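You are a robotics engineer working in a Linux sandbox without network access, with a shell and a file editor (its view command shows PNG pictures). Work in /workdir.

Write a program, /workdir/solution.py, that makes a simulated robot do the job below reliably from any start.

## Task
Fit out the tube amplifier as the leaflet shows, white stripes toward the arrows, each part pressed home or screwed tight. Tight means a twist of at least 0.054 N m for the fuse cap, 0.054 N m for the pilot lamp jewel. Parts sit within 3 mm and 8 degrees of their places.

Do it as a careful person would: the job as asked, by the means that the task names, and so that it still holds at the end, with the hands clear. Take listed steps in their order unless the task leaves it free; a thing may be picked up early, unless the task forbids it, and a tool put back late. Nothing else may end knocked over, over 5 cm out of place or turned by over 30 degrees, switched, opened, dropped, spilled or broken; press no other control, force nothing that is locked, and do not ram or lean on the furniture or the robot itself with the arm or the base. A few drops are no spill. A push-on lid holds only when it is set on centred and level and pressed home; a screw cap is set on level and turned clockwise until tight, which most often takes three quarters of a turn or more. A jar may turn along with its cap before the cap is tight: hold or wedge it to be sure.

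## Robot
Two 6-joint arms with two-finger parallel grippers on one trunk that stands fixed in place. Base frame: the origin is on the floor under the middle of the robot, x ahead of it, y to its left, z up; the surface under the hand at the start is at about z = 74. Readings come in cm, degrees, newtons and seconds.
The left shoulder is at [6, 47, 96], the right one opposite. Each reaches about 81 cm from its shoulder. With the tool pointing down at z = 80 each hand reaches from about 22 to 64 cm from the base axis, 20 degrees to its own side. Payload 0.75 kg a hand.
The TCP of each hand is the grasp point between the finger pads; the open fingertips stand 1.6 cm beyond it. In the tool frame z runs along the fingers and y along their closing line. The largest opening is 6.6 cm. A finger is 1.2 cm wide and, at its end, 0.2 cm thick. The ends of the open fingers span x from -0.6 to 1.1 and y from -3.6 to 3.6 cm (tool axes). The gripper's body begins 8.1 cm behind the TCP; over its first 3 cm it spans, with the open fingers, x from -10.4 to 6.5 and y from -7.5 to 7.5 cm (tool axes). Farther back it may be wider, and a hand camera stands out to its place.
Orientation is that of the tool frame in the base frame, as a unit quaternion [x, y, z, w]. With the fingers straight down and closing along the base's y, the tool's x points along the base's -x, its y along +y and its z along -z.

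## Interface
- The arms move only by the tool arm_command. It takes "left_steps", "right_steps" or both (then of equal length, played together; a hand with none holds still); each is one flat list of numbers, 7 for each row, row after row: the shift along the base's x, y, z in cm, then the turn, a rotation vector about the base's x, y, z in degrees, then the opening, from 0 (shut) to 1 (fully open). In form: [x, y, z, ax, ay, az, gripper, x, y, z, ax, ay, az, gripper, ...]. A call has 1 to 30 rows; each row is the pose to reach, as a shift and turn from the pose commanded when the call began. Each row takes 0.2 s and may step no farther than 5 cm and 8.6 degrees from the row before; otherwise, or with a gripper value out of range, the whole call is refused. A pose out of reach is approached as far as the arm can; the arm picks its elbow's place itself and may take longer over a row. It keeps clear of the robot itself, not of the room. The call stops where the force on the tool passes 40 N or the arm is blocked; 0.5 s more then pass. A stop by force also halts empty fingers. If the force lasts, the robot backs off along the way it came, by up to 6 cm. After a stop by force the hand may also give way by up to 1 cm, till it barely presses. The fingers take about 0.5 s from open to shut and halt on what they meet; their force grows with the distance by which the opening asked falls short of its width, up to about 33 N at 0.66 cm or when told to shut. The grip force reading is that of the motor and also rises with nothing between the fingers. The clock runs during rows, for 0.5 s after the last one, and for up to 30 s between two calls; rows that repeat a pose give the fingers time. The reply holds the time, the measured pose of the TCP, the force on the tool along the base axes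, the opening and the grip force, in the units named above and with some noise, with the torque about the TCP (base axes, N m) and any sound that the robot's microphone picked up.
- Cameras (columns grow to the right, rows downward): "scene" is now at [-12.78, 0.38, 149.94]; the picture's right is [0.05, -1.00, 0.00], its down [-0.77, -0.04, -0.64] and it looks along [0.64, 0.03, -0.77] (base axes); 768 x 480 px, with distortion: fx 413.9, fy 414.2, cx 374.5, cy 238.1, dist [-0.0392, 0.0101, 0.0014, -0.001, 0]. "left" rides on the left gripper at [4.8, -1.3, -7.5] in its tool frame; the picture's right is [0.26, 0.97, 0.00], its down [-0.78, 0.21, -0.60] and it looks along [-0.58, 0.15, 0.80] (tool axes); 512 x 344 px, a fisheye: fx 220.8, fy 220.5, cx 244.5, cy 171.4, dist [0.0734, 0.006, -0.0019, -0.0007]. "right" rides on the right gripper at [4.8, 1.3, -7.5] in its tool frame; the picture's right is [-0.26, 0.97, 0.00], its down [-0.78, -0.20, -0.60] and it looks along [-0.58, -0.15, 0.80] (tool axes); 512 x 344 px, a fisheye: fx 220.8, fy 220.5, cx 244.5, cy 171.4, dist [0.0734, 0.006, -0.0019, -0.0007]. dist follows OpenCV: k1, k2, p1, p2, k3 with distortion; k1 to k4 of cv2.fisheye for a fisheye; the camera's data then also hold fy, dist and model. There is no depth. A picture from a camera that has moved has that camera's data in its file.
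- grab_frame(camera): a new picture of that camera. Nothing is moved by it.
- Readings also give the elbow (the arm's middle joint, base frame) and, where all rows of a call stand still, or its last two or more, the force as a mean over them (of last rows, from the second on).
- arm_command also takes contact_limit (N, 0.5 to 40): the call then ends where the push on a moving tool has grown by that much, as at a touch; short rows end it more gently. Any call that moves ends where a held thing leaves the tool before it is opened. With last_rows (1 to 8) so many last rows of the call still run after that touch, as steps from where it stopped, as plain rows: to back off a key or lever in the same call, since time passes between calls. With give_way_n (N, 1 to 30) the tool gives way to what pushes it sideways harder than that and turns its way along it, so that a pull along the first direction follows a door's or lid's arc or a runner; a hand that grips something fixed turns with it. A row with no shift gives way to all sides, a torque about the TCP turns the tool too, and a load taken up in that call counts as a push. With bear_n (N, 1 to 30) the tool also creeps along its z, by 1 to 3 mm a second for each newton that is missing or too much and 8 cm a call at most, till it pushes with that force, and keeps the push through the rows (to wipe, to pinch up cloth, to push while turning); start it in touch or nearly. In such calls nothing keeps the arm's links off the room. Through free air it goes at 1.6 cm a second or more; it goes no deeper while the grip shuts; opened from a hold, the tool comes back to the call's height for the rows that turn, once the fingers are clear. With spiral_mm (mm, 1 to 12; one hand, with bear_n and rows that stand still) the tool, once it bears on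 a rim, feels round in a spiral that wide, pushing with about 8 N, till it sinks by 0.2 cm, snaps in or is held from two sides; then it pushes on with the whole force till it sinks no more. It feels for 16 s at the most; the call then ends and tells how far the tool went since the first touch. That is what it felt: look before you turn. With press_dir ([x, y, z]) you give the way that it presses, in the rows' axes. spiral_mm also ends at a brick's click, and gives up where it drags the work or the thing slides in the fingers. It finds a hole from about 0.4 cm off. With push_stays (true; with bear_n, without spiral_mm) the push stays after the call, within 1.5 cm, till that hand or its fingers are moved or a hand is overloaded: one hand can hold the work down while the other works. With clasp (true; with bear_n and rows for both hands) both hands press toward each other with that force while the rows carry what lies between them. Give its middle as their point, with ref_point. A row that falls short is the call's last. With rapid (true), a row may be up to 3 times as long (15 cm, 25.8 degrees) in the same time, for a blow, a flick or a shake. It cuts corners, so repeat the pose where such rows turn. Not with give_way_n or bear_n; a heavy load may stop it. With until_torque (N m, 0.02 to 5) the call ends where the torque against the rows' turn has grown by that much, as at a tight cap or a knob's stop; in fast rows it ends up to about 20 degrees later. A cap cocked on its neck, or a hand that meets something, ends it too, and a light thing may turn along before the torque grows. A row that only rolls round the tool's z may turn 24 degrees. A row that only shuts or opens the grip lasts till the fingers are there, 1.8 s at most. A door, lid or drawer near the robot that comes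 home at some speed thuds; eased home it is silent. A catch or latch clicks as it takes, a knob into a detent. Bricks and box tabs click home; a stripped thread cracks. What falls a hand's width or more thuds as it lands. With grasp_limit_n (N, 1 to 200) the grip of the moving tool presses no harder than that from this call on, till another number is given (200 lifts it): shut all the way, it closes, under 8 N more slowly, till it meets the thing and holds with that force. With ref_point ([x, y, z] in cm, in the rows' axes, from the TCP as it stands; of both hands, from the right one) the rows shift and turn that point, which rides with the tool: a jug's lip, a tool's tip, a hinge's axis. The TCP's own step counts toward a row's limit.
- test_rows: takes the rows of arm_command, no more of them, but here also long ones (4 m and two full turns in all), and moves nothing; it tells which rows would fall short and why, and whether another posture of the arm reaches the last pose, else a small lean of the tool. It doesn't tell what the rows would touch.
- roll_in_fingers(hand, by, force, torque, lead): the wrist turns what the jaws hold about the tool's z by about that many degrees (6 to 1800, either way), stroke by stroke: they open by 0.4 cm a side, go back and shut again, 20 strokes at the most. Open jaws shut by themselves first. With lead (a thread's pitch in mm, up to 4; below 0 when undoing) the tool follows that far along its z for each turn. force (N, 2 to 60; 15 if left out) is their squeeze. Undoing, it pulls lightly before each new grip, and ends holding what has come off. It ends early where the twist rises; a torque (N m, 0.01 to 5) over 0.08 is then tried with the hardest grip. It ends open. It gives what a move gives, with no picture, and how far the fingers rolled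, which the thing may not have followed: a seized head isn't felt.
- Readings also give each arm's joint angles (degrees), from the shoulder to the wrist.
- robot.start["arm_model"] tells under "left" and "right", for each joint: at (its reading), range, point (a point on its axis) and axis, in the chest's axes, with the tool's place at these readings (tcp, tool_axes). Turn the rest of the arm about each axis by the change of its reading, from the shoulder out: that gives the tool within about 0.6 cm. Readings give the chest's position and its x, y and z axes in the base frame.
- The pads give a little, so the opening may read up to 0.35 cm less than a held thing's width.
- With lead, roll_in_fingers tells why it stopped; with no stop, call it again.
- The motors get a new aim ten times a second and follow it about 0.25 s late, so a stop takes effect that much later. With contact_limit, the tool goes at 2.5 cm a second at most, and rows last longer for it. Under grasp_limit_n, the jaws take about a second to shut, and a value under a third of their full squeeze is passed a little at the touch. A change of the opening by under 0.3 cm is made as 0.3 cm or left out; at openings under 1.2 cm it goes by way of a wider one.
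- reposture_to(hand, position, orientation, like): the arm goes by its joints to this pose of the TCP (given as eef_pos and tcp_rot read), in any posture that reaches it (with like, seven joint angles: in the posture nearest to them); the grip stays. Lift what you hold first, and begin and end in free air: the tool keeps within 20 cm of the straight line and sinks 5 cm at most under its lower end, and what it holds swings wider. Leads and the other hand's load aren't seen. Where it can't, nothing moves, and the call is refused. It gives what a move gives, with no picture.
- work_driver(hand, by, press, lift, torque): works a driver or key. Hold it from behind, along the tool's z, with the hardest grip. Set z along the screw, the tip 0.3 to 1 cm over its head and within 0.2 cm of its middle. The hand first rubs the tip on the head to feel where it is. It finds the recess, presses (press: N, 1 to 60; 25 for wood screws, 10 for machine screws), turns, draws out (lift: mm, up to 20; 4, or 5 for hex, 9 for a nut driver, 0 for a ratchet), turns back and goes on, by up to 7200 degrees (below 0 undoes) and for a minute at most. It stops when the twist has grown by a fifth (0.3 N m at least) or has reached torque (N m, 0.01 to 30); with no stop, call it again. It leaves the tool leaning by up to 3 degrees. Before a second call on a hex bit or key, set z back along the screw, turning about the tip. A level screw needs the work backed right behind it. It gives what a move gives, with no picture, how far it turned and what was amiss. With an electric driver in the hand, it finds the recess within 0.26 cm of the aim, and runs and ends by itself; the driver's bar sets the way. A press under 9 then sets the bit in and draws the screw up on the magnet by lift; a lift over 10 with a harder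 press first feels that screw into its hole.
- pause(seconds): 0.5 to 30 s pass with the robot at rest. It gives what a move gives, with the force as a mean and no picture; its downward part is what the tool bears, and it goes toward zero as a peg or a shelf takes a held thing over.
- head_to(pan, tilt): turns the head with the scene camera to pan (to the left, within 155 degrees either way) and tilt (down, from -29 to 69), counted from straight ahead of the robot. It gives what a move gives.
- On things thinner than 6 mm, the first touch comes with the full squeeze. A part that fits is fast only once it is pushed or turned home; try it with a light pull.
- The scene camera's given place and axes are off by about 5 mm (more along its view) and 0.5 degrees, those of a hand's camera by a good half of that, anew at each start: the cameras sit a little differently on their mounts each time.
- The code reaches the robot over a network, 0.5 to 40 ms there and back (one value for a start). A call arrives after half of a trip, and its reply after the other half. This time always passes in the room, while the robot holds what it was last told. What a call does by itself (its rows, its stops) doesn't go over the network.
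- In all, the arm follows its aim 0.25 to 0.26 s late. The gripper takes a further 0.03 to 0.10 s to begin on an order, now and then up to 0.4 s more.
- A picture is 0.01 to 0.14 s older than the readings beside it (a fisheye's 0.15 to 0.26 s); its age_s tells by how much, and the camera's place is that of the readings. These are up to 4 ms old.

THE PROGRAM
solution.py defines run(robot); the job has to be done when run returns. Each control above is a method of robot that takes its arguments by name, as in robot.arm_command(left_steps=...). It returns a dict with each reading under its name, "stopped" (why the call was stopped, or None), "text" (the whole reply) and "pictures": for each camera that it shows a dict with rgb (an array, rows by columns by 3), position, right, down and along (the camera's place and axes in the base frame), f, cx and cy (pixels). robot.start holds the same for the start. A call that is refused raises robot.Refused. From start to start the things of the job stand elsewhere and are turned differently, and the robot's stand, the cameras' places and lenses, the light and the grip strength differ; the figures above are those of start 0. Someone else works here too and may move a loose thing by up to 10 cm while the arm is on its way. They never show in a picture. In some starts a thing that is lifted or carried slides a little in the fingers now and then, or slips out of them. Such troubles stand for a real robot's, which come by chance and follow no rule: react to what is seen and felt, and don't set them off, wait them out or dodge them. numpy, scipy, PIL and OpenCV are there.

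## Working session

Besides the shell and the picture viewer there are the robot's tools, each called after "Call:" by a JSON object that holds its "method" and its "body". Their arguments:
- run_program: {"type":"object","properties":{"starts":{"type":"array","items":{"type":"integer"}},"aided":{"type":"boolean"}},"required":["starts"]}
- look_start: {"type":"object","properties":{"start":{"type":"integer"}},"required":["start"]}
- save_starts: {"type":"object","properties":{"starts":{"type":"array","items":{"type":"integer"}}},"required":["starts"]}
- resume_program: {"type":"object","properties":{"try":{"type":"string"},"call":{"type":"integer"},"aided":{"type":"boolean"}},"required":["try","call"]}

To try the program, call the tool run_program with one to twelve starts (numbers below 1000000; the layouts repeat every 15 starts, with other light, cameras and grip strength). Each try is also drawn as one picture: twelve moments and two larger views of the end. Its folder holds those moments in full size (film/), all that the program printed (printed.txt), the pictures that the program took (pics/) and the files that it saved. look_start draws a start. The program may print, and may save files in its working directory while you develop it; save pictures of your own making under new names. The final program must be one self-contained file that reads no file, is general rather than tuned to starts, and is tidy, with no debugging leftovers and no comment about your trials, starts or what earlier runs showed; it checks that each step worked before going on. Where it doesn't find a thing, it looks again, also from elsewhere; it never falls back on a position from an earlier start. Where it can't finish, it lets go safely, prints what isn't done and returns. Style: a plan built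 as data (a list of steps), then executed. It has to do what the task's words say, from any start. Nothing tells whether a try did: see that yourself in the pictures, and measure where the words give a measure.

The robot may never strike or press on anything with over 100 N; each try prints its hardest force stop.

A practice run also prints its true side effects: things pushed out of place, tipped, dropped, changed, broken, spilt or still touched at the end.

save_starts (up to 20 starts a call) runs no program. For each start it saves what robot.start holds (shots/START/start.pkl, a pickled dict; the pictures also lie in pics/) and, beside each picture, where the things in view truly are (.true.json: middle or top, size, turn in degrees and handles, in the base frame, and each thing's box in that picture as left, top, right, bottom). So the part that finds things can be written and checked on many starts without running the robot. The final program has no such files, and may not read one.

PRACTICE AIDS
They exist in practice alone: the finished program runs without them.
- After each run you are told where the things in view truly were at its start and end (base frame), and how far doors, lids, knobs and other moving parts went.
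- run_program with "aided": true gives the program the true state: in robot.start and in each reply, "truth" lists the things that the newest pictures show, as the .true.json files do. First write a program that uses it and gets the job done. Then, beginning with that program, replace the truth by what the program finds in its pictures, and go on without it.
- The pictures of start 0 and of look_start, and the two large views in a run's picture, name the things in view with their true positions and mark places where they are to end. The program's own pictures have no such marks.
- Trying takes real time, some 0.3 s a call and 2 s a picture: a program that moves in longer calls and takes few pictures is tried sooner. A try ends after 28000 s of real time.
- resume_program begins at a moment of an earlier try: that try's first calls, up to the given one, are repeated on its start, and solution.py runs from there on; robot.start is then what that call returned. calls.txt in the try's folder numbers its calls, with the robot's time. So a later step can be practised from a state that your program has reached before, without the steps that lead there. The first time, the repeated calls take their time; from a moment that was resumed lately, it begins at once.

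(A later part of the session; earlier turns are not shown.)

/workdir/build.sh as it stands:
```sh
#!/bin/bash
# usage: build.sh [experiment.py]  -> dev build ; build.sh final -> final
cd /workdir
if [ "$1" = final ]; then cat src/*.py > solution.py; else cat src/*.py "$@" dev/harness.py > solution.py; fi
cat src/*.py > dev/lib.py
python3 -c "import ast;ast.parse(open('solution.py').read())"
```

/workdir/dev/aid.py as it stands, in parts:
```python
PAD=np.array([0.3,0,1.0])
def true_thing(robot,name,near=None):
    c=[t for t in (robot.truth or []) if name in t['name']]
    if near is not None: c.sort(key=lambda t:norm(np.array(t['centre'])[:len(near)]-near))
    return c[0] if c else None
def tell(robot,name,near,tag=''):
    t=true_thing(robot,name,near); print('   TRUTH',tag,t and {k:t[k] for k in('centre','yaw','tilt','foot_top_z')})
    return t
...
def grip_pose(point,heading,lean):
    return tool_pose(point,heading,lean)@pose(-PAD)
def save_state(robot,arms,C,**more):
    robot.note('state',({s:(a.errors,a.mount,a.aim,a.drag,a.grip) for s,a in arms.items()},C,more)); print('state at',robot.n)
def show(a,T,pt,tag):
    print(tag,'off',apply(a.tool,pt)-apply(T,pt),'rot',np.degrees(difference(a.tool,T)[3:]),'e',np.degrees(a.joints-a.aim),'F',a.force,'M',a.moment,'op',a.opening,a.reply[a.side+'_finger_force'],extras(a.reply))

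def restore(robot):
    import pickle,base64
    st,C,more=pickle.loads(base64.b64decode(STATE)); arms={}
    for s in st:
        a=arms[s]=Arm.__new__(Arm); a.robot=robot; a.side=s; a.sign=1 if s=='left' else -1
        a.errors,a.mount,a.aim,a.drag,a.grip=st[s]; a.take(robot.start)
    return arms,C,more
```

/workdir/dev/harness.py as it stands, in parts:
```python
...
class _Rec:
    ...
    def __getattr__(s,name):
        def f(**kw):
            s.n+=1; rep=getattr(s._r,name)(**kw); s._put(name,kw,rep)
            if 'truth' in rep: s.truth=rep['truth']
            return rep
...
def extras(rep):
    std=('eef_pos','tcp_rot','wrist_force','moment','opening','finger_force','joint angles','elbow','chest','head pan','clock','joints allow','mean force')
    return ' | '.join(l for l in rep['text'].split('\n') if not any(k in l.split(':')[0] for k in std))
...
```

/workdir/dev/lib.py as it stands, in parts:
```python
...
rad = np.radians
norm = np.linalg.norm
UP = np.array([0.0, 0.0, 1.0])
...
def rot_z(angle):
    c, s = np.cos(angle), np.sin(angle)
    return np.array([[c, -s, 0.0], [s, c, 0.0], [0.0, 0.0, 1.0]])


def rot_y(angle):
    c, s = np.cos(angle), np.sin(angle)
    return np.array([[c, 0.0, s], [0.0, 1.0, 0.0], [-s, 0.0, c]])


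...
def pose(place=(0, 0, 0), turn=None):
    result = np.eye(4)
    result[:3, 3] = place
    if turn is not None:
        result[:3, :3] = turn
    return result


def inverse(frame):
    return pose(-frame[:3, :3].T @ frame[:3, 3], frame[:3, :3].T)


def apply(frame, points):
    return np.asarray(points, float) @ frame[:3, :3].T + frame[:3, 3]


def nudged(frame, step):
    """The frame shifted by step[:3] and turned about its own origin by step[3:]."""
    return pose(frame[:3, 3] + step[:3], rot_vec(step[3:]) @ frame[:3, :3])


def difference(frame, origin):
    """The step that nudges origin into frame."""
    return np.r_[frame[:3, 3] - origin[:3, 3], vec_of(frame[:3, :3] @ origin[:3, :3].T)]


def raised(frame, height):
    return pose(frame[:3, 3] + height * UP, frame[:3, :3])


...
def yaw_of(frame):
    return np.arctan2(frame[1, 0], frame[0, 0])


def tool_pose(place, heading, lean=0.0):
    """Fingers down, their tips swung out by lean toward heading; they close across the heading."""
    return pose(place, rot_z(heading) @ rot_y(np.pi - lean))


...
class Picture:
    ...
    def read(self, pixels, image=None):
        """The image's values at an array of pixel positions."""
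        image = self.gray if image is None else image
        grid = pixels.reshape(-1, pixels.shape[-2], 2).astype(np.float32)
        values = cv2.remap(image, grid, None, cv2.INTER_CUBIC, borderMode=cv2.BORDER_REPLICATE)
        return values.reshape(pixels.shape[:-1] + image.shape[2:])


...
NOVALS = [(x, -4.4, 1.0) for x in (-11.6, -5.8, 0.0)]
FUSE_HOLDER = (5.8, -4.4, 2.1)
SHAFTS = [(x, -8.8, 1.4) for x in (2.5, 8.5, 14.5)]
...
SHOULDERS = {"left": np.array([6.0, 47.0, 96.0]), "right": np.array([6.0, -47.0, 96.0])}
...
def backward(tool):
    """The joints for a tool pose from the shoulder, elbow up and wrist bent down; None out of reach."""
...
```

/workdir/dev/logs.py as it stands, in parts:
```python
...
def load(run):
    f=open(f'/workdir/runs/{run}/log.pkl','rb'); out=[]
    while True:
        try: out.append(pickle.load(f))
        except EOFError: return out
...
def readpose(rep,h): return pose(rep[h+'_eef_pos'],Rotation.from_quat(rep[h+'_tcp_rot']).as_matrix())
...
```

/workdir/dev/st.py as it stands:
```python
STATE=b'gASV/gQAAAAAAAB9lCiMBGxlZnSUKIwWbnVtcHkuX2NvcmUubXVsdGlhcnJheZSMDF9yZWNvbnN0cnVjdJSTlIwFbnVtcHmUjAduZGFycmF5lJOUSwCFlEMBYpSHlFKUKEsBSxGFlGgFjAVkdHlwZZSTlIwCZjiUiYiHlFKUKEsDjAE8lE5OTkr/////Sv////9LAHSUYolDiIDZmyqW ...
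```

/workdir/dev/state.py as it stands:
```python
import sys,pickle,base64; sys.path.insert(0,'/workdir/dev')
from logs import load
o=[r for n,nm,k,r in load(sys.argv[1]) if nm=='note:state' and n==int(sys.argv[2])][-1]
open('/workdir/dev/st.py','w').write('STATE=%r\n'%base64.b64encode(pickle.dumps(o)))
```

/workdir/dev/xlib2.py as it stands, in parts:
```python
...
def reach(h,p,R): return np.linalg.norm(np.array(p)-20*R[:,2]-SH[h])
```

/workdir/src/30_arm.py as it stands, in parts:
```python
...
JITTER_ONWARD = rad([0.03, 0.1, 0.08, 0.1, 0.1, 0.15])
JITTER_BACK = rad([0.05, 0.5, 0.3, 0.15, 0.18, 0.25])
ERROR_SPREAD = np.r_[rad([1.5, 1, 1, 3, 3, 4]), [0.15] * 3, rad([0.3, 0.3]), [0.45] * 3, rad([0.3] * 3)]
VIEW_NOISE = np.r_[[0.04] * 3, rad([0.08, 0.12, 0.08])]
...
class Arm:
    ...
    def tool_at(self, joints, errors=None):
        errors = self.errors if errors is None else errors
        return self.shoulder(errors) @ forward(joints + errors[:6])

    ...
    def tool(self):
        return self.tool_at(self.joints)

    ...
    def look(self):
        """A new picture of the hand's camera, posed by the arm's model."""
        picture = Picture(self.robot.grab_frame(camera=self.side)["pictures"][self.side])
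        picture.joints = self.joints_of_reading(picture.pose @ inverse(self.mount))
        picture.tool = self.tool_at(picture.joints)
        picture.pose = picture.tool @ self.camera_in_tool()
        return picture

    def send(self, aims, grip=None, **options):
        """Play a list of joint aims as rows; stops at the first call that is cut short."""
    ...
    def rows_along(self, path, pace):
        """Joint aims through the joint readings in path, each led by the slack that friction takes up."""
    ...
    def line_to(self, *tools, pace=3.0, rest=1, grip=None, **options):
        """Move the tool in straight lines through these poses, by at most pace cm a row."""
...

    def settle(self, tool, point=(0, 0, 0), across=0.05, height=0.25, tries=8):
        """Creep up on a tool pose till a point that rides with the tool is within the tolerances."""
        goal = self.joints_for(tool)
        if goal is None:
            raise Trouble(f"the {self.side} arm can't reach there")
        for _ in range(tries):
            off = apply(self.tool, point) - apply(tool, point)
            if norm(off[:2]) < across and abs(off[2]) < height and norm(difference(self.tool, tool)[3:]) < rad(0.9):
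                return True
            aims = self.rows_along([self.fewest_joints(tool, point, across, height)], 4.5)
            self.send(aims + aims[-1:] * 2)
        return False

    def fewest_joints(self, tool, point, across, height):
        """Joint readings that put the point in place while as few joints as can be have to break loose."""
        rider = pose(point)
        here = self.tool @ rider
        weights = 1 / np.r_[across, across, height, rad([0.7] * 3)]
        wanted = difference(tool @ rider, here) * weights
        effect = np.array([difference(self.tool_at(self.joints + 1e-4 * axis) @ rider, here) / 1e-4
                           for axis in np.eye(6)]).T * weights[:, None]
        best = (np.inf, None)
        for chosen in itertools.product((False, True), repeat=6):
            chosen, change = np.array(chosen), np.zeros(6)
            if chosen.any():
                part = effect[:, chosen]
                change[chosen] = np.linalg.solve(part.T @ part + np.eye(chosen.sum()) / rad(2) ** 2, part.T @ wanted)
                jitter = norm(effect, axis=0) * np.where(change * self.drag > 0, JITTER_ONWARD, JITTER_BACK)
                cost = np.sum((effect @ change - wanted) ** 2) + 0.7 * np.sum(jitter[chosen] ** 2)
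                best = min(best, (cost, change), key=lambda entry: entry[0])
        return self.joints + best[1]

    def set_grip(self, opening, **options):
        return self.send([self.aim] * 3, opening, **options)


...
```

```bash
cd /workdir; cut -c1-430 runs/013*/printed.txt | head -30
```

```text
near off [-0.11 -0.05  0.01] rot [-0.11  0.15 -0.31] e [-0.01 -1.34  0.5  -0.42  0.    0.4 ] F [3.1 0.6 6.9] M [-0.08  0.27 -0.01] op 0.0 25.7 
[11.77 37.37 95.89 -3.87 48.17 -0.44] [[ -7.98 -22.29 -41.54  -3.99 -20.93  -0.08]
 [ 43.13  -4.65  -8.66  15.78  -5.24   0.29]
 [ -0.   -43.85 -20.4   -0.71   1.18  -0.01]]
4 0 dq [ 0.02  0.02 -0.04  0.    0.02  0.02] tip [-0.1  -0.03  0.01] F [-3.  -1.1 20.7] M [ 0.04 -0.05  0.02]
4 1 dq [-0.09 -0.02  0.01  0.3  -0.02 -0.29] tip [-0.1  -0.04  0.02] F [ 5.9  0.1 16.3] M [ 0.14 -0.57 -0.02]
4 2 dq [-0.08 -0.06  0.07  0.3  -0.03 -0.29] tip [-0.12 -0.04  0.03] F [11.6  1.2 13. ] M [ 0.31 -0.59 -0.12]
4 3 dq [-0.    0.14 -0.28  0.17  1.16 -0.15] tip [-0.4  -0.06  0.02] F [11.9  1.2 12.8] M [ 0.3  -0.72 -0.05]
4 2 dq [-0.02  0.13 -0.25  0.17  1.14 -0.05] tip [-0.41 -0.07  0.01] F [ 4.5 -0.4 16.1] M [ 0.26 -0.36 -0.08]
4 1 dq [-0.    0.14 -0.19  0.15  0.96 -0.13] tip [-0.38 -0.06 -0.02] F [ 8.1  1.5 21.4] M [-0.01  0.16  0.01]
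4 0 dq [ 0.01 -0.11  0.28  0.06  0.28 -0.03] tip [-0.38 -0.07 -0.01] F [ 5.1  0.2 26.6] M [-0.11  0.32  0.02]
4 -1 dq [-0.02 -0.13  0.37  0.19  0.09 -0.15] tip [-0.36 -0.06 -0.03] F [-2.5 -0.5 31.2] M [-0.15  0.48  0.01]
4 -2 dq [-0.19 -0.26  0.5   0.17 -0.03 -0.18] tip [-0.34 -0.2   0.02] F [-1.4 -0.9  1.2] M [-0.07 -0.06  0.02]
3 0 dq [-0.2  -0.01  0.02  0.24  0.53 -0.26] tip [-0.3  -0.18  0.01] F [-20.   -5.   27.1] M [ 0.   -0.37 -0.05]
3 1 dq [-0.37  0.04 -0.07  0.71  0.65 -0.4 ] tip [-0.3  -0.18  0.  ] F [-18.8  -7.3  28.9] M [-0.08 -0.34  0.11]
3 2 dq [-0.63  0.03 -0.01  1.46  0.54 -0.7 ] tip [-0.29 -0.17 -0.01] F [-2.  -5.4 29.7] M [-0.27  0.39  0.18]
3 3 dq [-0.79  0.08 -0.12  2.1   0.67 -0.6 ] tip [-0.29 -0.11  0.  ] F [-14.5 -10.3  30.1] M [-0.2  -0.29  0.19]
3 2 dq [-0.75  0.1  -0.12  1.95  0.67 -0.46] tip [-0.29 -0.12 -0.01] F [-5.6 -7.6 32.4] M [-0.07  0.42 -0.12]
3 1 dq [-0.55  0.06 -0.07  1.33  0.6   0.16] tip [-0.29 -0.13 -0.01] F [-16.8  -7.2  31.9] M [ 0.1  -0.3  -0.23]
3 0 dq [-0.17  0.1  -0.09  0.25  0.55  0.12] tip [-0.27 -0.15 -0.03] F [-15.   -5.6  29.5] M [ 0.13 -0.31 -0.17]
3 -1 dq [ 0.15  0.13 -0.14 -0.67  0.65  0.  ] tip [-0.28 -0.16 -0.03] F [-16.3  -4.2  28.3] M [ 0.21 -0.32 -0.13]
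3 -2 dq [ 0.37  0.1  -0.08 -1.3   0.55 -0.04] tip [-0.27 -0.16 -0.03] F [-17.7  -2.2  30.4] M [ 0.31 -0.25 -0.12]
3 -3 dq [ 0.43  0.15 -0.21 -1.43  0.75 -0.36] tip [-0.27 -0.16 -0.02] F [-15.5   0.8  31. ] M [ 0.24 -0.05 -0.21]
3 -2 dq [ 0.43  0.17 -0.21 -1.44  0.73 -0.36] tip [-0.27 -0.16 -0.03] F [-4.4  0.2 31.2] M [ 0.07  0.45 -0.14]
3 -1 dq [ 0.27  0.16 -0.17 -0.98  0.66 -0.36] tip [-0.27 -0.16 -0.05] F [-2.6  0.2 31.7] M [-0.1   0.41  0.07]
3 0 dq [-0.01  0.18 -0.23 -0.2   0.75 -0.46] tip [-0.27 -0.15 -0.04] F [-12.3  -4.7  28.5] M [ 0.03 -0.38  0.16]
0 0 dq [-0.01  0.16 -0.23 -0.2   0.76 -0.46] tip [-0.27 -0.15 -0.03] F [-13.1  -5.8  29.1] M [ 0.03 -0.33  0.14]
0 1 dq [-0.    0.12 -0.12 -0.22  0.58 -0.33] tip [-0.27 -0.15 -0.04] F [ 1.7 -4.3 30.5] M [ 0.02  0.37 -0.02]
0 2 dq [ 0.05  0.13 -0.13 -0.37  0.6  -0.17] tip [-0.27 -0.15 -0.04] F [-7.4 -8.7 27.9] M [ 0.14 -0.28 -0.06]
0 3 dq [ 0.03  0.13 -0.13 -0.37  0.6  -0.19] tip [-0.27 -0.16 -0.04] F [ -9.3 -13.1  28.1] M [ 0.02 -0.25 -0.08]
```

```bash
cd /workdir; python3 - <<'E'
s=open('src/30_arm.py').read()
s=s.replace("ERROR_SPREAD =","STIFFNESS = np.array([180.0, 265.0, 330.0, 50.0, 95.0, 20.0])\nERROR_SPREAD =")
s=s.replace("    def set_grip",'''    def effect(self, point):
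        """How a point that rides with the tool shifts and turns with each joint."""
        rider = pose(point)
        here = self.tool @ rider
        return np.array([difference(self.tool_at(self.joints + 1e-4 * axis) @ rider, here) / 1e-4
                         for axis in np.eye(6)]).T

    def strain(self, point, force):
        """How far the aims have to lead the joints for the point to push with this force (N)."""
        return 0.01 * self.effect(point)[:3].T @ force / STIFFNESS

    def set_grip''')
s=s.replace('''        rider = pose(point)
        here = self.tool @ rider
        weights = 1 / np.r_[across, across, height, rad([0.7] * 3)]
        wanted = difference(tool @ rider, here) * weights
        effect = np.array([difference(self.tool_at(self.joints + 1e-4 * axis) @ rider, here) / 1e-4
                           for axis in np.eye(6)]).T * weights[:, None]
''','''        weights = 1 / np.r_[across, across, height, rad([0.7] * 3)]
        wanted = difference(tool @ pose(point), self.tool @ pose(point)) * weights
        effect = self.effect(point) * weights[:, None]
''')
open('src/30_arm.py','w').write(s)
E
cat > dev/e9.py <<'E'
def run(robot):
    arms,C,more=restore(robot); L=arms['left']; held=more['held']; S=more['S']
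    T0=S@inverse(held); pt=apply(held,[0,0,-1.4]); hole=S[:3,3]
    def P(): return apply(L.tool,pt)-hole
    for dx,dy in [(x,.16) for x in np.arange(-.55,.2,.08)]+[(-.19,y) for y in np.arange(-.2,.55,.08)]+[(-.19+a,.16+b) for a in(-.15,.15) for b in (-.15,.15)]:
        T=nudged(T0,[dx,dy,1.4,0,0,0]); n=robot.n
        L.line_to(raised(T,1.5),pace=1); L.line_to(raised(T,0.7),pace=0.4,rest=2); ok=L.settle(raised(T,0.3),pt,0.04,0.15); a=P(); n=robot.n-n
        L.line_to(raised(T,-0.3),pace=0.3,rest=2); b=P()
        L.send([L.aim+L.strain(pt,[0,0,-4])]*4); c=P()
        print('%.2f %.2f'%(dx,dy),ok,n,a,b,c,L.force,extras(L.reply)[:40])
        L.send([L.aim-L.strain(pt,[0,0,-4])])
    robot.grab_frame(camera='left'); tell(robot,'power',hole[:2]); print(apply(L.tool@held,[0,0,4.05]))
E
python3 dev/state.py 010_start4 43; ./build.sh dev/aid.py dev/st.py dev/e9.py
```

```text
(no output)
```

Call:
{"method": "resume_program", "body": {"try": "010_start4", "call": 43, "aided": true}}

```text
start 4: the program ran to its end; ended at 423 s after 290 calls; force stops 0; side effects: ta power3 is still touched; picture: runs/014_start4/film.png
truly, at the start (base frame, cm): amplifier chassis middle [49.8, -2.7, 80.1], turned -89.0 degrees; glass fuse middle [53.6, -32.9, 76.0], turned -83.0 degrees; power tube middle [66.0, 39.0, 80.2], turned -87.0 degrees; power tube middle [64.2, 32.8, 80.2], turned -142.0 degrees; power tube middle [62.4, 26.7, 80.2], turned -107.0 degrees; power tube middle [60.3, 40.7, 80.2], turned -52.0 degrees; rectifier tube middle [59.6, -35.6, 81.0], turned -108.0 degrees; plug-in capacitor middle [58.8, -28.9, 79.2], turned -53.0 degrees; plug-in capacitor middle [60.3, -41.8, 79.2], turned -133.0 degrees; preamp tube middle [58.5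, 34.5, 78.3], turned -127.0 degrees; tube shield middle [39.7, 23.9, 77.1], turned -105.0 degrees; control knob middle [29.2, -13.6, 75.0], turned -65.0 degrees; preamp tube middle [56.7, 28.4, 78.3], turned -67.0 degrees; tube shield middle [34.6, 15.3, 77.1], turned -114.0 degrees; control knob middle [38.7, -25.6, 75.0], turned -102.0 degrees; preamp tube middle [51.3, 30.0, 78.3], turned -97.0 degrees
truly, at the end (base frame, cm): amplifier chassis middle [49.8, -2.7, 80.1], turned -89.0 degrees; power tube middle [66.0, 39.0, 80.2], turned -87.0 degrees; power tube middle [64.2, 32.8, 80.2], turned -142.0 degrees; power tube middle [62.4, 26.7, 80.2], turned -107.0 degrees; power tube middle [50.5, 11.6, 86.0], turned -85.0 degrees; rectifier tube middle [59.6, -35.6, 81.0], turned -108.0 degrees; plug-in capacitor middle [58.8, -28.9, 79.2], turned -53.0 degrees; plug-in capacitor middle [60.3, -41.8, 79.2], turned -133.0 degrees; preamp tube middle [58.5, 34.5, 78.3], turned -127.0 degrees; tube shield middle [39.7, 23.9, 77.1], turned -105.0 degrees; control knob middle [29.2, -13.6, 75.0], turned -65.0 degrees; preamp tube middle [56.7, 28.4, 78.3], turned -67.0 degrees; tube shield middle [34.6, 15.3, 77.1], turned -114.0 degrees; control knob middle [38.7, -25.6, 75.0], turned -102.0 degrees; preamp tube middle [51.3, 30.0, 78.3], turned -97.0 degrees; tube shield middle [32.2, 26.9, 77.1], turned -117.0 degrees
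-0.55 0.16 False 10 [-0.42  0.37 -0.17] [-0.59 -0.29  0.12] [-0.6  -0.33  0.07] [-5.   4.2  4.3] 
-0.47 0.16 False 10 [-0.47  0.23 -0.06] [-0.39  0.17  0.01] [-0.21  0.06  0.01] [-8.1  8.6  3.9] 
-0.39 0.16 False 10 [-0.34  0.16 -0.08] [-0.27  0.21 -0.19] [-0.39  0.32 -0.4 ] [ 4.4 -2.   4.5] 
-0.31 0.16 False 10 [-0.27  0.18 -0.12] [-0.25  0.19 -0.14] [-0.29  0.26 -0.51] [ 3.8 -3.2  4.7] 
-0.23 0.16 False 10 [-0.23  0.26 -0.16] [ 0.06 -0.2   0.35] [ 0.1  -0.2   0.12] [0.1 0.8 2.8] 
-0.15 0.16 False 10 [-0.11  0.11  0.21] [-0.16  0.39 -0.09] [-0.25  0.32 -0.14] [ 9.3 -6.9 -2.3] 
-0.07 0.16 False 10 [-0.08  0.14 -0.09] [ 0.    0.08 -0.09] [-0.16  0.22 -0.55] [-3.4  1.5  2.6] 
0.01 0.16 False 10 [ 0.05  0.2  -0.09] [0.14 0.02 0.25] [0.03 0.13 0.14] [13.5 -9.4 -0.9] 
0.09 0.16 False 10 [ 0.11  0.17 -0.08] [ 0.1   0.14 -0.14] [-0.09  0.15 -0.45] [-6.   5.1  1.2] 
0.17 0.16 False 10 [ 0.14  0.18 -0.07] [ 0.53 -0.02  0.33] [ 0.68 -0.04  0.2 ] [-6.4  4.8  1. ] 
-0.19 -0.20 False 10 [-0.18 -0.14  0.06] [-0.12 -0.14  0.03] [-0.09  0.07 -0.69] [-5.8  6.5  0.6] 
-0.19 -0.12 False 10 [-0.12  0.   -0.15] [-0.62 -1.12  0.25] [-0.61 -1.16  0.03] [-0.3  0.4  3. ] 
-0.19 -0.04 True 7 [-0.17 -0.05  0.18] [-0.21  0.05 -0.01] [-0.24  0.16 -0.41] [ 5.4 -4.4  4.3] 
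-0.19 0.04 False 10 [-0.13  0.04 -0.09] [ 0.12 -0.24  0.2 ] [ 0.12 -0.23  0.05] [-9.4  8.1  1.9] 
-0.19 0.12 False 10 [-0.12  0.12 -0.  ] [-0.07  0.18 -0.14] [-0.22  0.18 -0.51] [ 0.2 -1.4  2.6] 
-0.19 0.20 False 10 [-0.14  0.18 -0.1 ] [-0.2   0.17 -0.17] [-0.31  0.22 -0.51] [-2.   1.7  1.9] 
-0.19 0.28 True 3 [-0.22  0.26  0.31] [-0.21  0.2  -0.27] [-0.28  0.23 -0.58] [ 3.4 -2.9  4.3] 
-0.19 0.36 False 10 [-0.07  0.2  -0.04] [0.   0.39 0.12] [-0.14  0.29 -0.09] [-8.6  4.6  2. ] 
-0.19 0.44 False 10 [-0.22  0.34 -0.09] [0.17 0.45 0.22] [0.17 0.54 0.15] [11.1 -6.7 -1.7] 
-0.19 0.52 True 4 [-0.21  0.52  0.15] [-0.07  0.49  0.05] [0.05 0.38 0.04] [ 4.7 -4.3 11.9] 
-0.34 0.01 False 10 [-0.42  0.11 -0.  ] [-0.11 -0.02 -0.04] [-0.21  0.16 -0.48] [ 3.1 -3.3  5.1] 
-0.34 0.31 False 10 [-0.28  0.27 -0.03] [-0.13  0.12  0.19] [-0.19  0.26 -0.12] [0.4 0.5 3.2] 
-0.04 0.01 False 10 [-0.09 -0.   -0.  ] [ 0.15 -0.16  0.17] [ 0.24 -0.19  0.05] [-14.7  10.3   0.2] 
-0.04 0.31 True 3 [-0.04  0.28  0.24] [-0.18  0.17 -0.2 ] [-0.18  0.21 -0.56] [ 1.5 -2.9  3.7] 
   TRUTH  {'centre': [50.5, 11.6, 86.0], 'yaw': -85.0, 'tilt': 3, 'foot_top_z': [80.5, 91.6]}
[50.47 12.02 86.04]
real time 378, cpu 2, calls 290
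```

```bash
cd /workdir
python3 - <<'E'
import sys; sys.path.insert(0,'dev')
from logs import *
log=load('014_start4'); h='left'
l0=load('010_start4'); cmd=pose(readpose(l0[0][3],h)[:3,3],rot_y(np.pi))
for n,name,kw,rep in l0:
    if n<=43 and name=='arm_command' and h+'_steps' in kw:
        r=np.array(kw[h+'_steps'][-7:]); cmd=nudged(cmd,np.r_[r[:3],rad(r[3:6])])
B=lambda T:np.degrees(backward(pose(-SHOULDERS[h])@T))
last=B(readpose(log[0][3],h)); lc=B(cmd)
for n,name,kw,rep in log[:42]:
    if name=='arm_command':
        R=np.array(kw[h+'_steps']).reshape(-1,7); r=R[-1]; cmd=nudged(cmd,np.r_[r[:3],rad(r[3:6])])
        q=B(readpose(rep,h)); qc=B(cmd)
        print('%2d %2d'%(n,len(R)),'dc',qc-lc,'dq',q-last,'e',q-qc,'z %.2f'%rep['left_eef_pos'][2]); last=q; lc=qc
E
```

```text
 1  4 dc [-0.27 -4.05  0.83  0.07  1.06 -0.55] dq [-0.16 -1.43  0.09  0.23  1.1  -0.35] e [ 0.41  2.35 -0.57 -0.36  0.57  0.48] z 91.40
 2  7 dc [-0.12  2.82  1.54 -0.37 -1.89  0.43] dq [-0.21 -0.    2.   -0.19 -1.78  0.38] e [ 0.32 -0.48 -0.1  -0.18  0.69  0.43] z 90.38
 3  3 dc [ 0.34  0.54  0.   -0.   -0.58 -0.  ] dq [ 0.01  0.64  0.13 -0.14 -0.81 -0.12] e [-0.01 -0.37  0.03 -0.32  0.46  0.31] z 89.77
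 4  3 dc [ 0.13  0.   -0.    0.    0.   -0.  ] dq [ 0.07  0.05  0.07 -0.08 -0.01  0.12] e [-0.06 -0.32  0.1  -0.4   0.45  0.43] z 89.68
 5  3 dc [ 0.08  0.   -0.   -0.   -0.13 -0.  ] dq [ 0.01  0.04 -0.05 -0.01  0.01  0.02] e [-0.13 -0.29  0.05 -0.4   0.59  0.44] z 89.67
 6  3 dc [ 0.07  0.   -0.   -0.   -0.1  -0.  ] dq [ 0.01 -0.    0.    0.02 -0.01 -0.11] e [-0.2  -0.29  0.06 -0.38  0.68  0.33] z 89.67
 7  3 dc [ 0.06  0.   -0.   -0.   -0.09 -0.  ] dq [ 0.01  0.01 -0.03  0.01  0.03 -0.03] e [-0.24 -0.28  0.03 -0.37  0.81  0.31] z 89.67
 8  3 dc [ 0.05  0.   -0.   -0.   -0.1   0.  ] dq [ 0.31  0.04  0.24 -0.07 -0.39  0.15] e [ 0.02 -0.24  0.27 -0.44  0.52  0.45] z 89.53
 9  3 dc [-0.5 -0.   0.  -0.  -0.   0. ] dq [-0.09 -0.03  0.18  0.17 -0.23 -0.01] e [ 0.44 -0.27  0.45 -0.27  0.29  0.44] z 89.48
10  3 dc [-0.23 -0.    0.   -0.   -0.    0.  ] dq [-0.11 -0.    0.08  0.32 -0.11 -0.04] e [ 0.56 -0.28  0.53  0.05  0.18  0.39] z 89.44
11  4 dc [-0.15  0.29 -1.28 -0.22  0.47 -0.5 ] dq [-0.28  0.29 -1.08 -0.84  0.74 -0.13] e [ 0.43 -0.27  0.73 -0.56  0.44  0.75] z 89.75
12  4 dc [-0.    0.48  0.25  0.02  0.17 -0.  ] dq [-0.18  0.01  0.09  0.39 -0.16 -0.36] e [ 0.26 -0.74  0.57 -0.19  0.1   0.4 ] z 89.69
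13  1 dc [ 0.   -0.48 -0.25 -0.01 -0.17  0.  ] dq [ 0.02  0.02 -0.02 -0.15 -0.03  0.09] e [ 0.27 -0.24  0.81 -0.33  0.25  0.48] z 89.69
14  4 dc [ 0.62 -3.56 -1.11  0.56  2.49  0.54] dq [ 0.42 -1.11 -1.43  0.56  2.75  0.44] e [ 0.07  2.21  0.49 -0.32  0.5   0.38] z 91.32
15  7 dc [-0.07  2.98  2.13 -0.38 -1.8  -0.5 ] dq [-0.02  0.35  1.69 -0.26 -1.74 -0.27] e [ 0.12 -0.43  0.05 -0.2   0.56  0.6 ] z 90.15
16  3 dc [-0.    0.31  0.    0.   -0.64 -0.13] dq [ 0.03  0.43  0.01 -0.07 -0.23 -0.17] e [ 0.16 -0.31  0.06 -0.27  0.97  0.57] z 89.75
17  3 dc [-0.   0.  -0.  -0.  -0.5  0. ] dq [ 0.01 -0.01  0.12 -0.07 -0.75  0.  ] e [ 0.17 -0.32  0.19 -0.34  0.72  0.57] z 89.77
18  3 dc [ 0.    0.    0.   -0.01  0.    0.49] dq [-0.02  0.04 -0.    0.11 -0.1   0.3 ] e [ 0.14 -0.27  0.18 -0.22  0.61  0.38] z 89.74
19  3 dc [-0.   -0.    0.11 -0.1   0.   -0.  ] dq [-0.    0.04 -0.03  0.   -0.01 -0.  ] e [ 0.14 -0.23  0.04 -0.12  0.6   0.37] z 89.72
20  3 dc [-0.   -0.    0.12 -0.1   0.   -0.  ] dq [-0.   -0.04  0.15 -0.01 -0.11  0.01] e [ 0.14 -0.27  0.07 -0.03  0.49  0.38] z 89.68
21  3 dc [-0.   -0.   -0.    0.01 -0.   -0.61] dq [ 0.01  0.03 -0.   -0.07  0.04 -0.47] e [ 0.15 -0.25  0.07 -0.11  0.53  0.52] z 89.65
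22  3 dc [ 0.    0.    0.   -0.01  0.    0.67] dq [-0.01  0.03 -0.01  0.    0.04  0.62] e [ 0.14 -0.22  0.06 -0.1   0.57  0.46] z 89.63
23  3 dc [-0.   -0.   -0.    0.01 -0.   -0.48] dq [-0.01  0.03  0.06  0.2   0.03 -0.59] e [ 0.13 -0.19  0.11  0.1   0.6   0.36] z 89.56
24  4 dc [-0.32  0.3  -1.04 -0.07 -0.2   0.74] dq [-0.1   0.01 -0.11  0.23 -0.07  0.01] e [ 0.35 -0.48  1.05  0.4   0.73 -0.37] z 89.62
25  4 dc [-0.    0.48  0.25  0.    0.17 -0.01] dq [ 0.06  0.1  -0.07 -0.2  -0.38  0.84] e [ 0.42 -0.87  0.72  0.2   0.18  0.47] z 89.62
26  1 dc [ 0.   -0.48 -0.25 -0.   -0.18  0.01] dq [ 0.06  0.09 -0.13 -0.24  0.25  0.14] e [ 0.48 -0.3   0.84 -0.04  0.61  0.6 ] z 89.59
27  4 dc [-0.03 -3.42 -1.56  0.38  3.16 -0.86] dq [-0.33 -1.15 -1.56  0.24  2.85 -1.27] e [ 0.17  1.97  0.84 -0.18  0.29  0.18] z 91.34
28  7 dc [ 0.57  3.17  1.8  -0.3  -1.53  1.06] dq [ 0.2   0.53  1.52 -0.5  -1.68  1.31] e [-0.2  -0.67  0.55 -0.37  0.14  0.43] z 90.09
29  3 dc [ 0.23  0.24 -0.   -0.   -0.59  0.  ] dq [ 0.33  0.55 -0.26 -0.13  0.32 -0.01] e [-0.1  -0.36  0.29 -0.5   1.04  0.42] z 89.68
30  3 dc [-0.    0.   -0.    0.01 -0.72 -0.65] dq [-0.02  0.07  0.06  0.27 -0.87 -0.92] e [-0.11 -0.29  0.35 -0.24  0.9   0.15] z 89.67
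31  3 dc [ 0.    0.    0.   -0.33  0.    1.11] dq [ 0.08  0.11 -0.06 -0.54 -0.07  1.34] e [-0.04 -0.18  0.29 -0.45  0.83  0.39] z 89.62
32  3 dc [-0.   -0.    0.    0.01 -0.   -0.59] dq [-0.01 -0.02  0.06  0.3  -0.13 -0.67] e [-0.05 -0.2   0.35 -0.17  0.7   0.31] z 89.61
33  3 dc [-0.35 -0.    0.1  -0.   -0.    0.  ] dq [-0.21  0.    0.03  0.25 -0.02 -0.44] e [ 0.1  -0.2   0.28  0.08  0.67 -0.13] z 89.59
34  3 dc [ 0.   -0.    0.08 -0.02  0.    0.76] dq [ 0.   -0.   -0.03 -0.1   0.11  1.15] e [ 0.1  -0.2   0.17 -0.    0.78  0.26] z 89.60
35  3 dc [-0.   -0.    0.    0.01 -0.   -0.62] dq [ 0.08 -0.01  0.08 -0.16 -0.1   0.05] e [ 0.18 -0.21  0.24 -0.17  0.68  0.93] z 89.58
36  3 dc [-0.   -0.   -0.    0.01 -0.   -0.39] dq [ 0.07  0.05 -0.05 -0.01  0.05 -0.81] e [ 0.25 -0.16  0.2  -0.19  0.73  0.51] z 89.55
37  4 dc [-0.23  0.09  0.29  0.71 -0.36 -0.23] dq [-0.05  0.    0.26  0.34 -0.41 -0.09] e [ 0.43 -0.24  0.16 -0.56  0.69  0.65] z 89.43
38  4 dc [-0.    0.48  0.25  0.01  0.17 -0.01] dq [-0.15 -0.03  0.41  0.44 -0.2  -0.46] e [ 0.28 -0.75  0.32 -0.13  0.32  0.2 ] z 89.22
39  1 dc [ 0.   -0.48 -0.25 -0.   -0.17  0.01] dq [-0.13  0.01  0.05  0.38 -0.11 -0.31] e [ 0.15 -0.26  0.62  0.25  0.38 -0.12] z 89.19
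40  5 dc [ 0.43 -3.4  -3.28 -0.86  3.51  0.95] dq [ 0.26 -1.04 -3.08 -1.22  3.48  1.08] e [-0.02  2.1   0.82 -0.11  0.36  0.01] z 91.72
41  8 dc [-0.1   3.06  2.62  0.78 -1.82 -0.72] dq [ 0.07  0.2   2.47  0.43 -2.19 -0.31] e [ 0.16 -0.76  0.68 -0.46 -0.02  0.43] z 90.24
```

```bash
cd /workdir; sed -n 17,21p runs/008_start4/printed.txt; python3 - <<'E'
import sys,json,glob; sys.path.insert(0,'dev')
from lib import *
np.set_printoptions(precision=1,suppress=True,linewidth=200)
for s in range(15):
    T={}
    for f in glob.glob(f'shots/{s}/pics/*.true.json'):
        for t in json.load(open(f))['things']: T[(t['name'],tuple(t['centre']))]=t
    c=[t for t in T.values() if 'chassis' in t['name']][0]
    print(s,c['centre'][:2],c['yaw'],' '.join('%s(%.0f,%.0f)'%(t['name'].split()[-1][:2] if 'tube' not in t['name'].split()[-1] else t['name'][:2],*t['centre'][:2]) for t in sorted(T.values(),key=lambda t:t['name']) if t is not c))
E
```

```text
[49.98 -2.93 79.6 ] -89.03866550408651
[-1.5   0.54 -0.68  3.54 -0.98  1.1 ] [-0.01 -0.23 -0.05] [ 0.19 -0.19] [-0.18 -0.02  0.08] [-0.01  0.04  0.01]
[ 0.26  0.13  0.28 -1.69 -0.66  5.27] [ 0.01  0.23 -0.07] [-0.28 -0.35] [-0.13 -0.15  0.11] [ 0.23 -0.26  0.03]
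state at 38
settle False 8 [-0.13  0.43 -0.79] [-0.06 -0.02 -0.36]
0 [47.4, 8.9] -89.0 kn(34,-14) kn(54,-27) ca(69,-17) ca(70,-30) po(67,48) po(66,41) po(65,35) po(61,48) pr(60,42) pr(59,36) pr(53,36) re(70,-24) sh(29,27) sh(46,42) sh(43,31)
1 [55.1, 1.3] -90.0 kn(34,-20) kn(53,-32) ca(67,-28) ca(66,-41) po(62,37) po(62,31) po(62,24) po(56,37) pr(56,30) pr(56,24) pr(51,24) re(67,-35) sh(32,12) sh(36,20) sh(30,25)
2 [55.7, 9.6] -84.0 kn(30,-8) kn(29,-15) fu(62,-22) ca(68,-19) ca(66,-32) po(65,49) po(63,43) po(61,37) po(60,51) pr(57,45) pr(55,39) pr(50,41) re(67,-26) sh(31,27) sh(37,34)
3 [50.4, -0.7] -77.0 kn(29,-13) kn(38,-27) ca(59,-26) ca(58,-39) po(59,41) po(59,34) po(59,28) po(53,41) pr(53,35) pr(53,28) pr(47,29) re(59,-32) sh(30,19) sh(39,26) sh(31,34)
4 [49.8, -2.7] -89.0 kn(29,-14) kn(39,-26) fu(54,-33) ca(59,-29) ca(60,-42) po(66,39) po(64,33) po(62,27) po(60,41) pr(58,34) pr(57,28) pr(51,30) re(60,-36) sh(40,24) sh(35,15)
5 [51.3, -0.8] -92.0 kn(31,-23) kn(40,-31) ca(64,-28) ca(65,-41) po(57,43) po(61,38) po(65,33) po(52,40) pr(56,35) pr(60,29) pr(55,26) re(64,-35) sh(38,23) sh(37,28) sh(28,23)
6 [49.9, -1.2] -86.0 kn(42,-25) kn(50,-35) ca(64,-25) ca(64,-38) po(59,40) po(62,35) po(64,29) po(54,38) pr(56,32) pr(58,26) pr(53,24) re(64,-32) sh(36,22) sh(40,28) sh(30,23)
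7 [49.9, -0.5] -90.0 kn(48,-22) kn(33,-20) ca(61,-28) ca(62,-41) po(65,40) po(66,34) po(67,28) po(59,39) pr(60,33) pr(62,26) pr(56,25) re(62,-35) sh(38,22) sh(39,27) sh(46,35)
8 [48.9, 0.3] -88.0 kn(38,-23) kn(44,-23) fu(55,-31) ca(59,-26) ca(65,-37) po(70,39) po(69,33) po(68,26) po(64,40) pr(63,34) pr(62,27) pr(57,28) re(62,-32) sh(43,22) sh(40,28)
9 [57.6, -3.0] -94.0 kn(38,-16) kn(38,-24) ca(58,-30) ca(61,-43) po(60,37) po(61,31) po(62,25) po(54,36) pr(55,30) pr(56,23) pr(51,22) re(60,-37) sh(32,14) sh(39,25) sh(33,22)
10 [58.1, -2.6] -84.0 kn(33,-22) kn(47,-35) ca(62,-29) ca(64,-42) po(66,39) po(66,33) po(67,26) po(60,38) pr(60,32) pr(61,26) pr(56,25) re(63,-36) sh(37,24) sh(43,20) sh(46,28)
11 [55.0, -2.0] -91.0 kn(34,-24) kn(27,-20) ca(58,-29) ca(60,-42) po(62,37) po(61,31) po(61,24) po(56,38) pr(56,31) pr(55,25) pr(49,26) re(59,-36) sh(33,17) sh(34,30) sh(32,22)
12 [46.8, -1.3] -96.0 kn(52,-26) kn(39,-24) ca(67,-27) ca(65,-40) po(58,41) po(58,34) po(59,28) po(52,40) pr(52,34) pr(53,28) pr(47,28) re(66,-33) sh(37,23) sh(29,21) sh(53,21)
13 [52.2, -1.7] -87.0 kn(34,-14) kn(50,-36) ca(67,-27) ca(64,-40) po(62,42) po(62,36) po(63,29) po(56,41) pr(56,35) pr(57,29) pr(52,28) re(66,-34) sh(36,21) sh(39,28) sh(31,24)
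14 [55.9, -2.4] -86.0 kn(35,-13) kn(33,-27) ca(64,-29) ca(66,-42) po(69,38) po(66,32) po(64,26) po(63,40) pr(61,34) pr(59,28) pr(53,30) re(65,-36) sh(32,18) sh(35,24) sh(41,30)
```

```bash
cd /workdir; python3 - <<'E'
s=open('src/30_arm.py').read()
a=s.index("    def settle("); b=s.index("    def effect(")
s=s[:a]+'''    def settle(self, tool, point, across=0.07, height=0.35, tries=5):
        """Creep up on a tool pose till a point that rides with the tool is within the tolerances."""
        for _ in range(tries):
            off = apply(self.tool, point) - apply(tool, point)
            if norm(off[:2]) < across and abs(off[2]) < height and norm(difference(self.tool, tool)[3:]) < rad(1.8):
                break
            self.step_toward(tool, point, across, height)

    def step_toward(self, tool, point, across, height):
        """One step that puts the point in place while as few joints as can be have to break loose."""
        weights = 1 / np.r_[across, across, height, rad([1.2] * 3)]
        wanted = difference(tool @ pose(point), self.tool @ pose(point)) * weights
        effect = self.effect(point) * weights[:, None]
        best = (np.inf, None)
        for chosen in itertools.product((False, True), repeat=6):
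            chosen, change = np.array(chosen), np.zeros(6)
            if chosen.any():
                part = effect[:, chosen]
                change[chosen] = np.linalg.solve(part.T @ part + np.eye(chosen.sum()) / rad(3) ** 2, part.T @ wanted)
                jitter = norm(effect, axis=0) * np.where(change * self.drag > 0, JITTER_ONWARD, JITTER_BACK)
                cost = np.sum((effect @ change - wanted) ** 2) + 0.7 * np.sum(jitter[chosen] ** 2)
                best = min(best, (cost, change), key=lambda entry: entry[0])
        aims = self.rows_along([self.joints + best[1]], 4.5)
        self.send(aims + aims[-1:] * 2)

    def height_over(self, tool, point):
        return apply(self.tool, point)[2] - apply(tool, point)[2]

    def lower(self, tool, point, free, step=0.35):
        """Lower a point along the plumb line to its place, or till it is stopped; tells how high it is left.

        It is steered only while it is more than free over its place; below, what it meets may guide it.
        """
        stalls = 0
        height = self.height_over(tool, point)
        while height > 0.08 and stalls < 2:
            drop = min(step, height)
            if height > free:
                self.step_toward(raised(tool, height - drop), point, 0.06, 0.1)
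            else:
                self.step_toward(raised(self.tool, -drop), point, 0.06, 0.1)
            before, height = height, self.height_over(tool, point)
            stalls = stalls + 1 if before - height < 0.3 * drop else 0
        return height

    def press(self, tool, point, force, enough=-1.0, step=5.0):
        """Push straight down, harder and harder up to force (N) or till the point is enough over its place."""
        upright, lead = self.tool, self.aim - self.joints
        start = self.height_over(tool, point)
        trim, heights = np.zeros(6), [start]
        for newtons in np.arange(step, force + 0.1, step):
            goal = self.joints_along(raised(upright, heights[-1] - start))
            trim += 0.6 * (goal - self.joints) * [1, 0, 0, 1, 1, 0]
            self.send([goal + lead + trim + self.strain(point, -(newtons - back) * UP) for back in (step / 2, 0, 0, 0)])
            heights.append(self.height_over(tool, point))
            if self.reply["stopped"] or heights[-1] < enough:
                break
        if not self.reply["stopped"]:
            self.send(list(np.linspace(self.aim, self.joints + lead * [1, 0.3, 1, 1, 1, 1], 5)[1:]))
        return heights

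    def joints_along(self, tool):
        """Joint readings for a tool pose close to the present one, even at the edge of the reach."""
        weights = 1 / np.r_[[0.05] * 3, rad([0.5] * 3)]
        effect = self.effect((0, 0, 0)) * weights[:, None]
        return self.joints + np.linalg.solve(effect.T @ effect + np.eye(6) / rad(4) ** 2,
                                             effect.T @ (difference(tool, self.tool) * weights))

'''+s[b:]
open('src/30_arm.py','w').write(s)
s=open('dev/aid.py').read()
s=s.replace("a.errors,a.mount,a.aim,a.drag,a.grip=st[s]","a.errors,a.mount,a.aim,a.drag,a.grip=(tuple(st[s])+(6.6,))[:5]").replace("st,C,more=pickle.loads(base64.b64decode(STATE))","st,C,more=(pickle.loads(base64.b64decode(STATE))+({},))[:3]")
s+='''
def tr(t): return t and ' '.join('%s %s'%(k,t[k]) for k in('centre','yaw','tilt','foot_top_z'))
def a_pick(robot,a,name,near,heading,lean,zg,opening,grip=0,**kw):
    G=grip_pose([*near,zg],heading,lean); a.line_to(raised(G,14),grip=opening); a.line_to(raised(G,6)); a.look()
    t=true_thing(robot,name,near)
    if t is None or norm(np.array(t['centre'][:2])-near)>6: print([(t['name'],t['centre']) for t in robot.truth])
    print('PICK',t['name'],t['size'],tr(t)); xy=np.array(t['centre'][:2])+[.15,0]
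    G=grip_pose([*xy,zg],heading,lean); a.line_to(raised(G,3),pace=1.5); a.line_to(raised(G,1.2),pace=.7); a.settle(raised(G,1),PAD); h=a.lower(G,PAD,0,0.5); a.settle(G,PAD); a.look()
    a.set_grip(grip,**kw); a.set_grip(grip); show(a,G,PAD,' closed')
    held=inverse(a.tool)@pose([*xy,t['foot_top_z'][0]])
    a.line_to(raised(a.tool,3),pace=0.7); a.look(); print('  lifted',tr(true_thing(robot,name,xy)),apply(a.tool@held,[0,0,0]))
    a.line_to(raised(G,14)); return held,t
def a_place(robot,a,name,held,t,spot,yaw,zc,force,enough=-9,off=(0,0),opening=None,depth=2.0):
    """spot xy, zc: height of foot at first contact"""
    T=pose([*spot[:2],zc],rot_z(yaw))@inverse(held); pt=held[:3,3]
    a.line_to(raised(T,9),raised(T,2.5)); a.line_to(raised(T,1.3),pace=.5,rest=2); a.settle(raised(T,1.1),pt); a.look()
    u=true_thing(robot,name,spot[:2]); print('  hover',tr(u),'model',apply(a.tool,pt),'spot',spot)
    if u and norm(np.array(u['centre'][:2])-spot[:2])<1:
        d=np.array(u['centre'][:2])+[.15,0]-apply(a.tool,pt)[:2]; T=nudged(T,[*(off-d),0,0,0,0]); a.settle(raised(T,1.0),pt)
    T=raised(T,-depth); h=a.lower(T,pt,depth+0.3); a.look(); show(a,T,pt,'  lowered'); print('   ',tr(true_thing(robot,name,spot[:2])))
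    if force:
        n=robot.n; hs=a.press(T,pt,force,enough); a.look(); print('  press',np.array(hs)-depth); show(a,T,pt,'  pressed'); print('   ',tr(true_thing(robot,name,spot[:2])))
    if opening:
        a.set_grip(opening); a.line_to(raised(a.tool,4),pace=1); a.look(); print('  END',tr(true_thing(robot,name,spot[:2]))); a.line_to(raised(a.tool,8))
    return T
'''
open('dev/aid.py','w').write(s)
s=open('dev/harness.py').read()
s=s.replace("            if 'truth' in rep:","            if name!='grab_frame' and extras(rep).replace('stops so far','').count(':')>int('stops so far' in rep['text']) and 'truth' not in extras(rep): print('   [%d]'%s.n,extras(rep)[:300])\n            if 'truth' in rep:")
open('dev/harness.py','w').write(s)
E
cat > dev/e10.py <<'E'
def run(robot):
    arms,C,more=restore(robot); L=arms['left']; R=arms['right']
    held,t=a_pick(robot,L,'preamp',np.array([51.3,30.0]),rad(-35),rad(15),79.4,3.6)
    a_place(robot,L,'preamp',held,t,apply(C,NOVALS[0]),yaw_of(C)-rad(t['yaw']),80.6,30,opening=3.6,depth=1)
    held,t=a_pick(robot,L,'shield',np.array([39.7,23.9]),rad(-35),rad(10),79.0,4.4)
    a_place(robot,L,'shield',held,t,apply(C,NOVALS[0]),0,85.5,30,opening=4.4,depth=6)
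    L.line_to(tool_pose([28,36,104],0))
    held,t=a_pick(robot,R,'knob',np.array([38.7,-25.6]),rad(35),rad(5),75.6,4.4)
    a_place(robot,R,'knob',held,t,apply(C,SHAFTS[2]),0,81.0,30,opening=4.4,depth=1.5)
    held,t=a_pick(robot,R,'glass fuse',np.array([53.6,-32.9]),rad(35),rad(15),77.3,2.2)
    a_place(robot,R,'glass fuse',held,t,apply(C,FUSE_HOLDER),0,81.7,0,opening=2.2,depth=2.0)
    R.line_to(tool_pose([36,-24,90],0)); R.look(); print([(t['name'],t['centre'],t['size']) for t in robot.truth if 'cap' in t['name']])
    R.line_to(tool_pose([28,-36,104],0))
    L.line_to(tool_pose([33,34,92],0)); L.look(); print([(t['name'],t['centre'],t['size']) for t in robot.truth if 'tube' not in t['name']])
    L.line_to(tool_pose([28,36,104],0))
    save_state(robot,arms,C)
E
python3 dev/state.py 008_start4 38; ./build.sh dev/aid.py dev/st.py dev/e10.py
```

```text
(no output)
```

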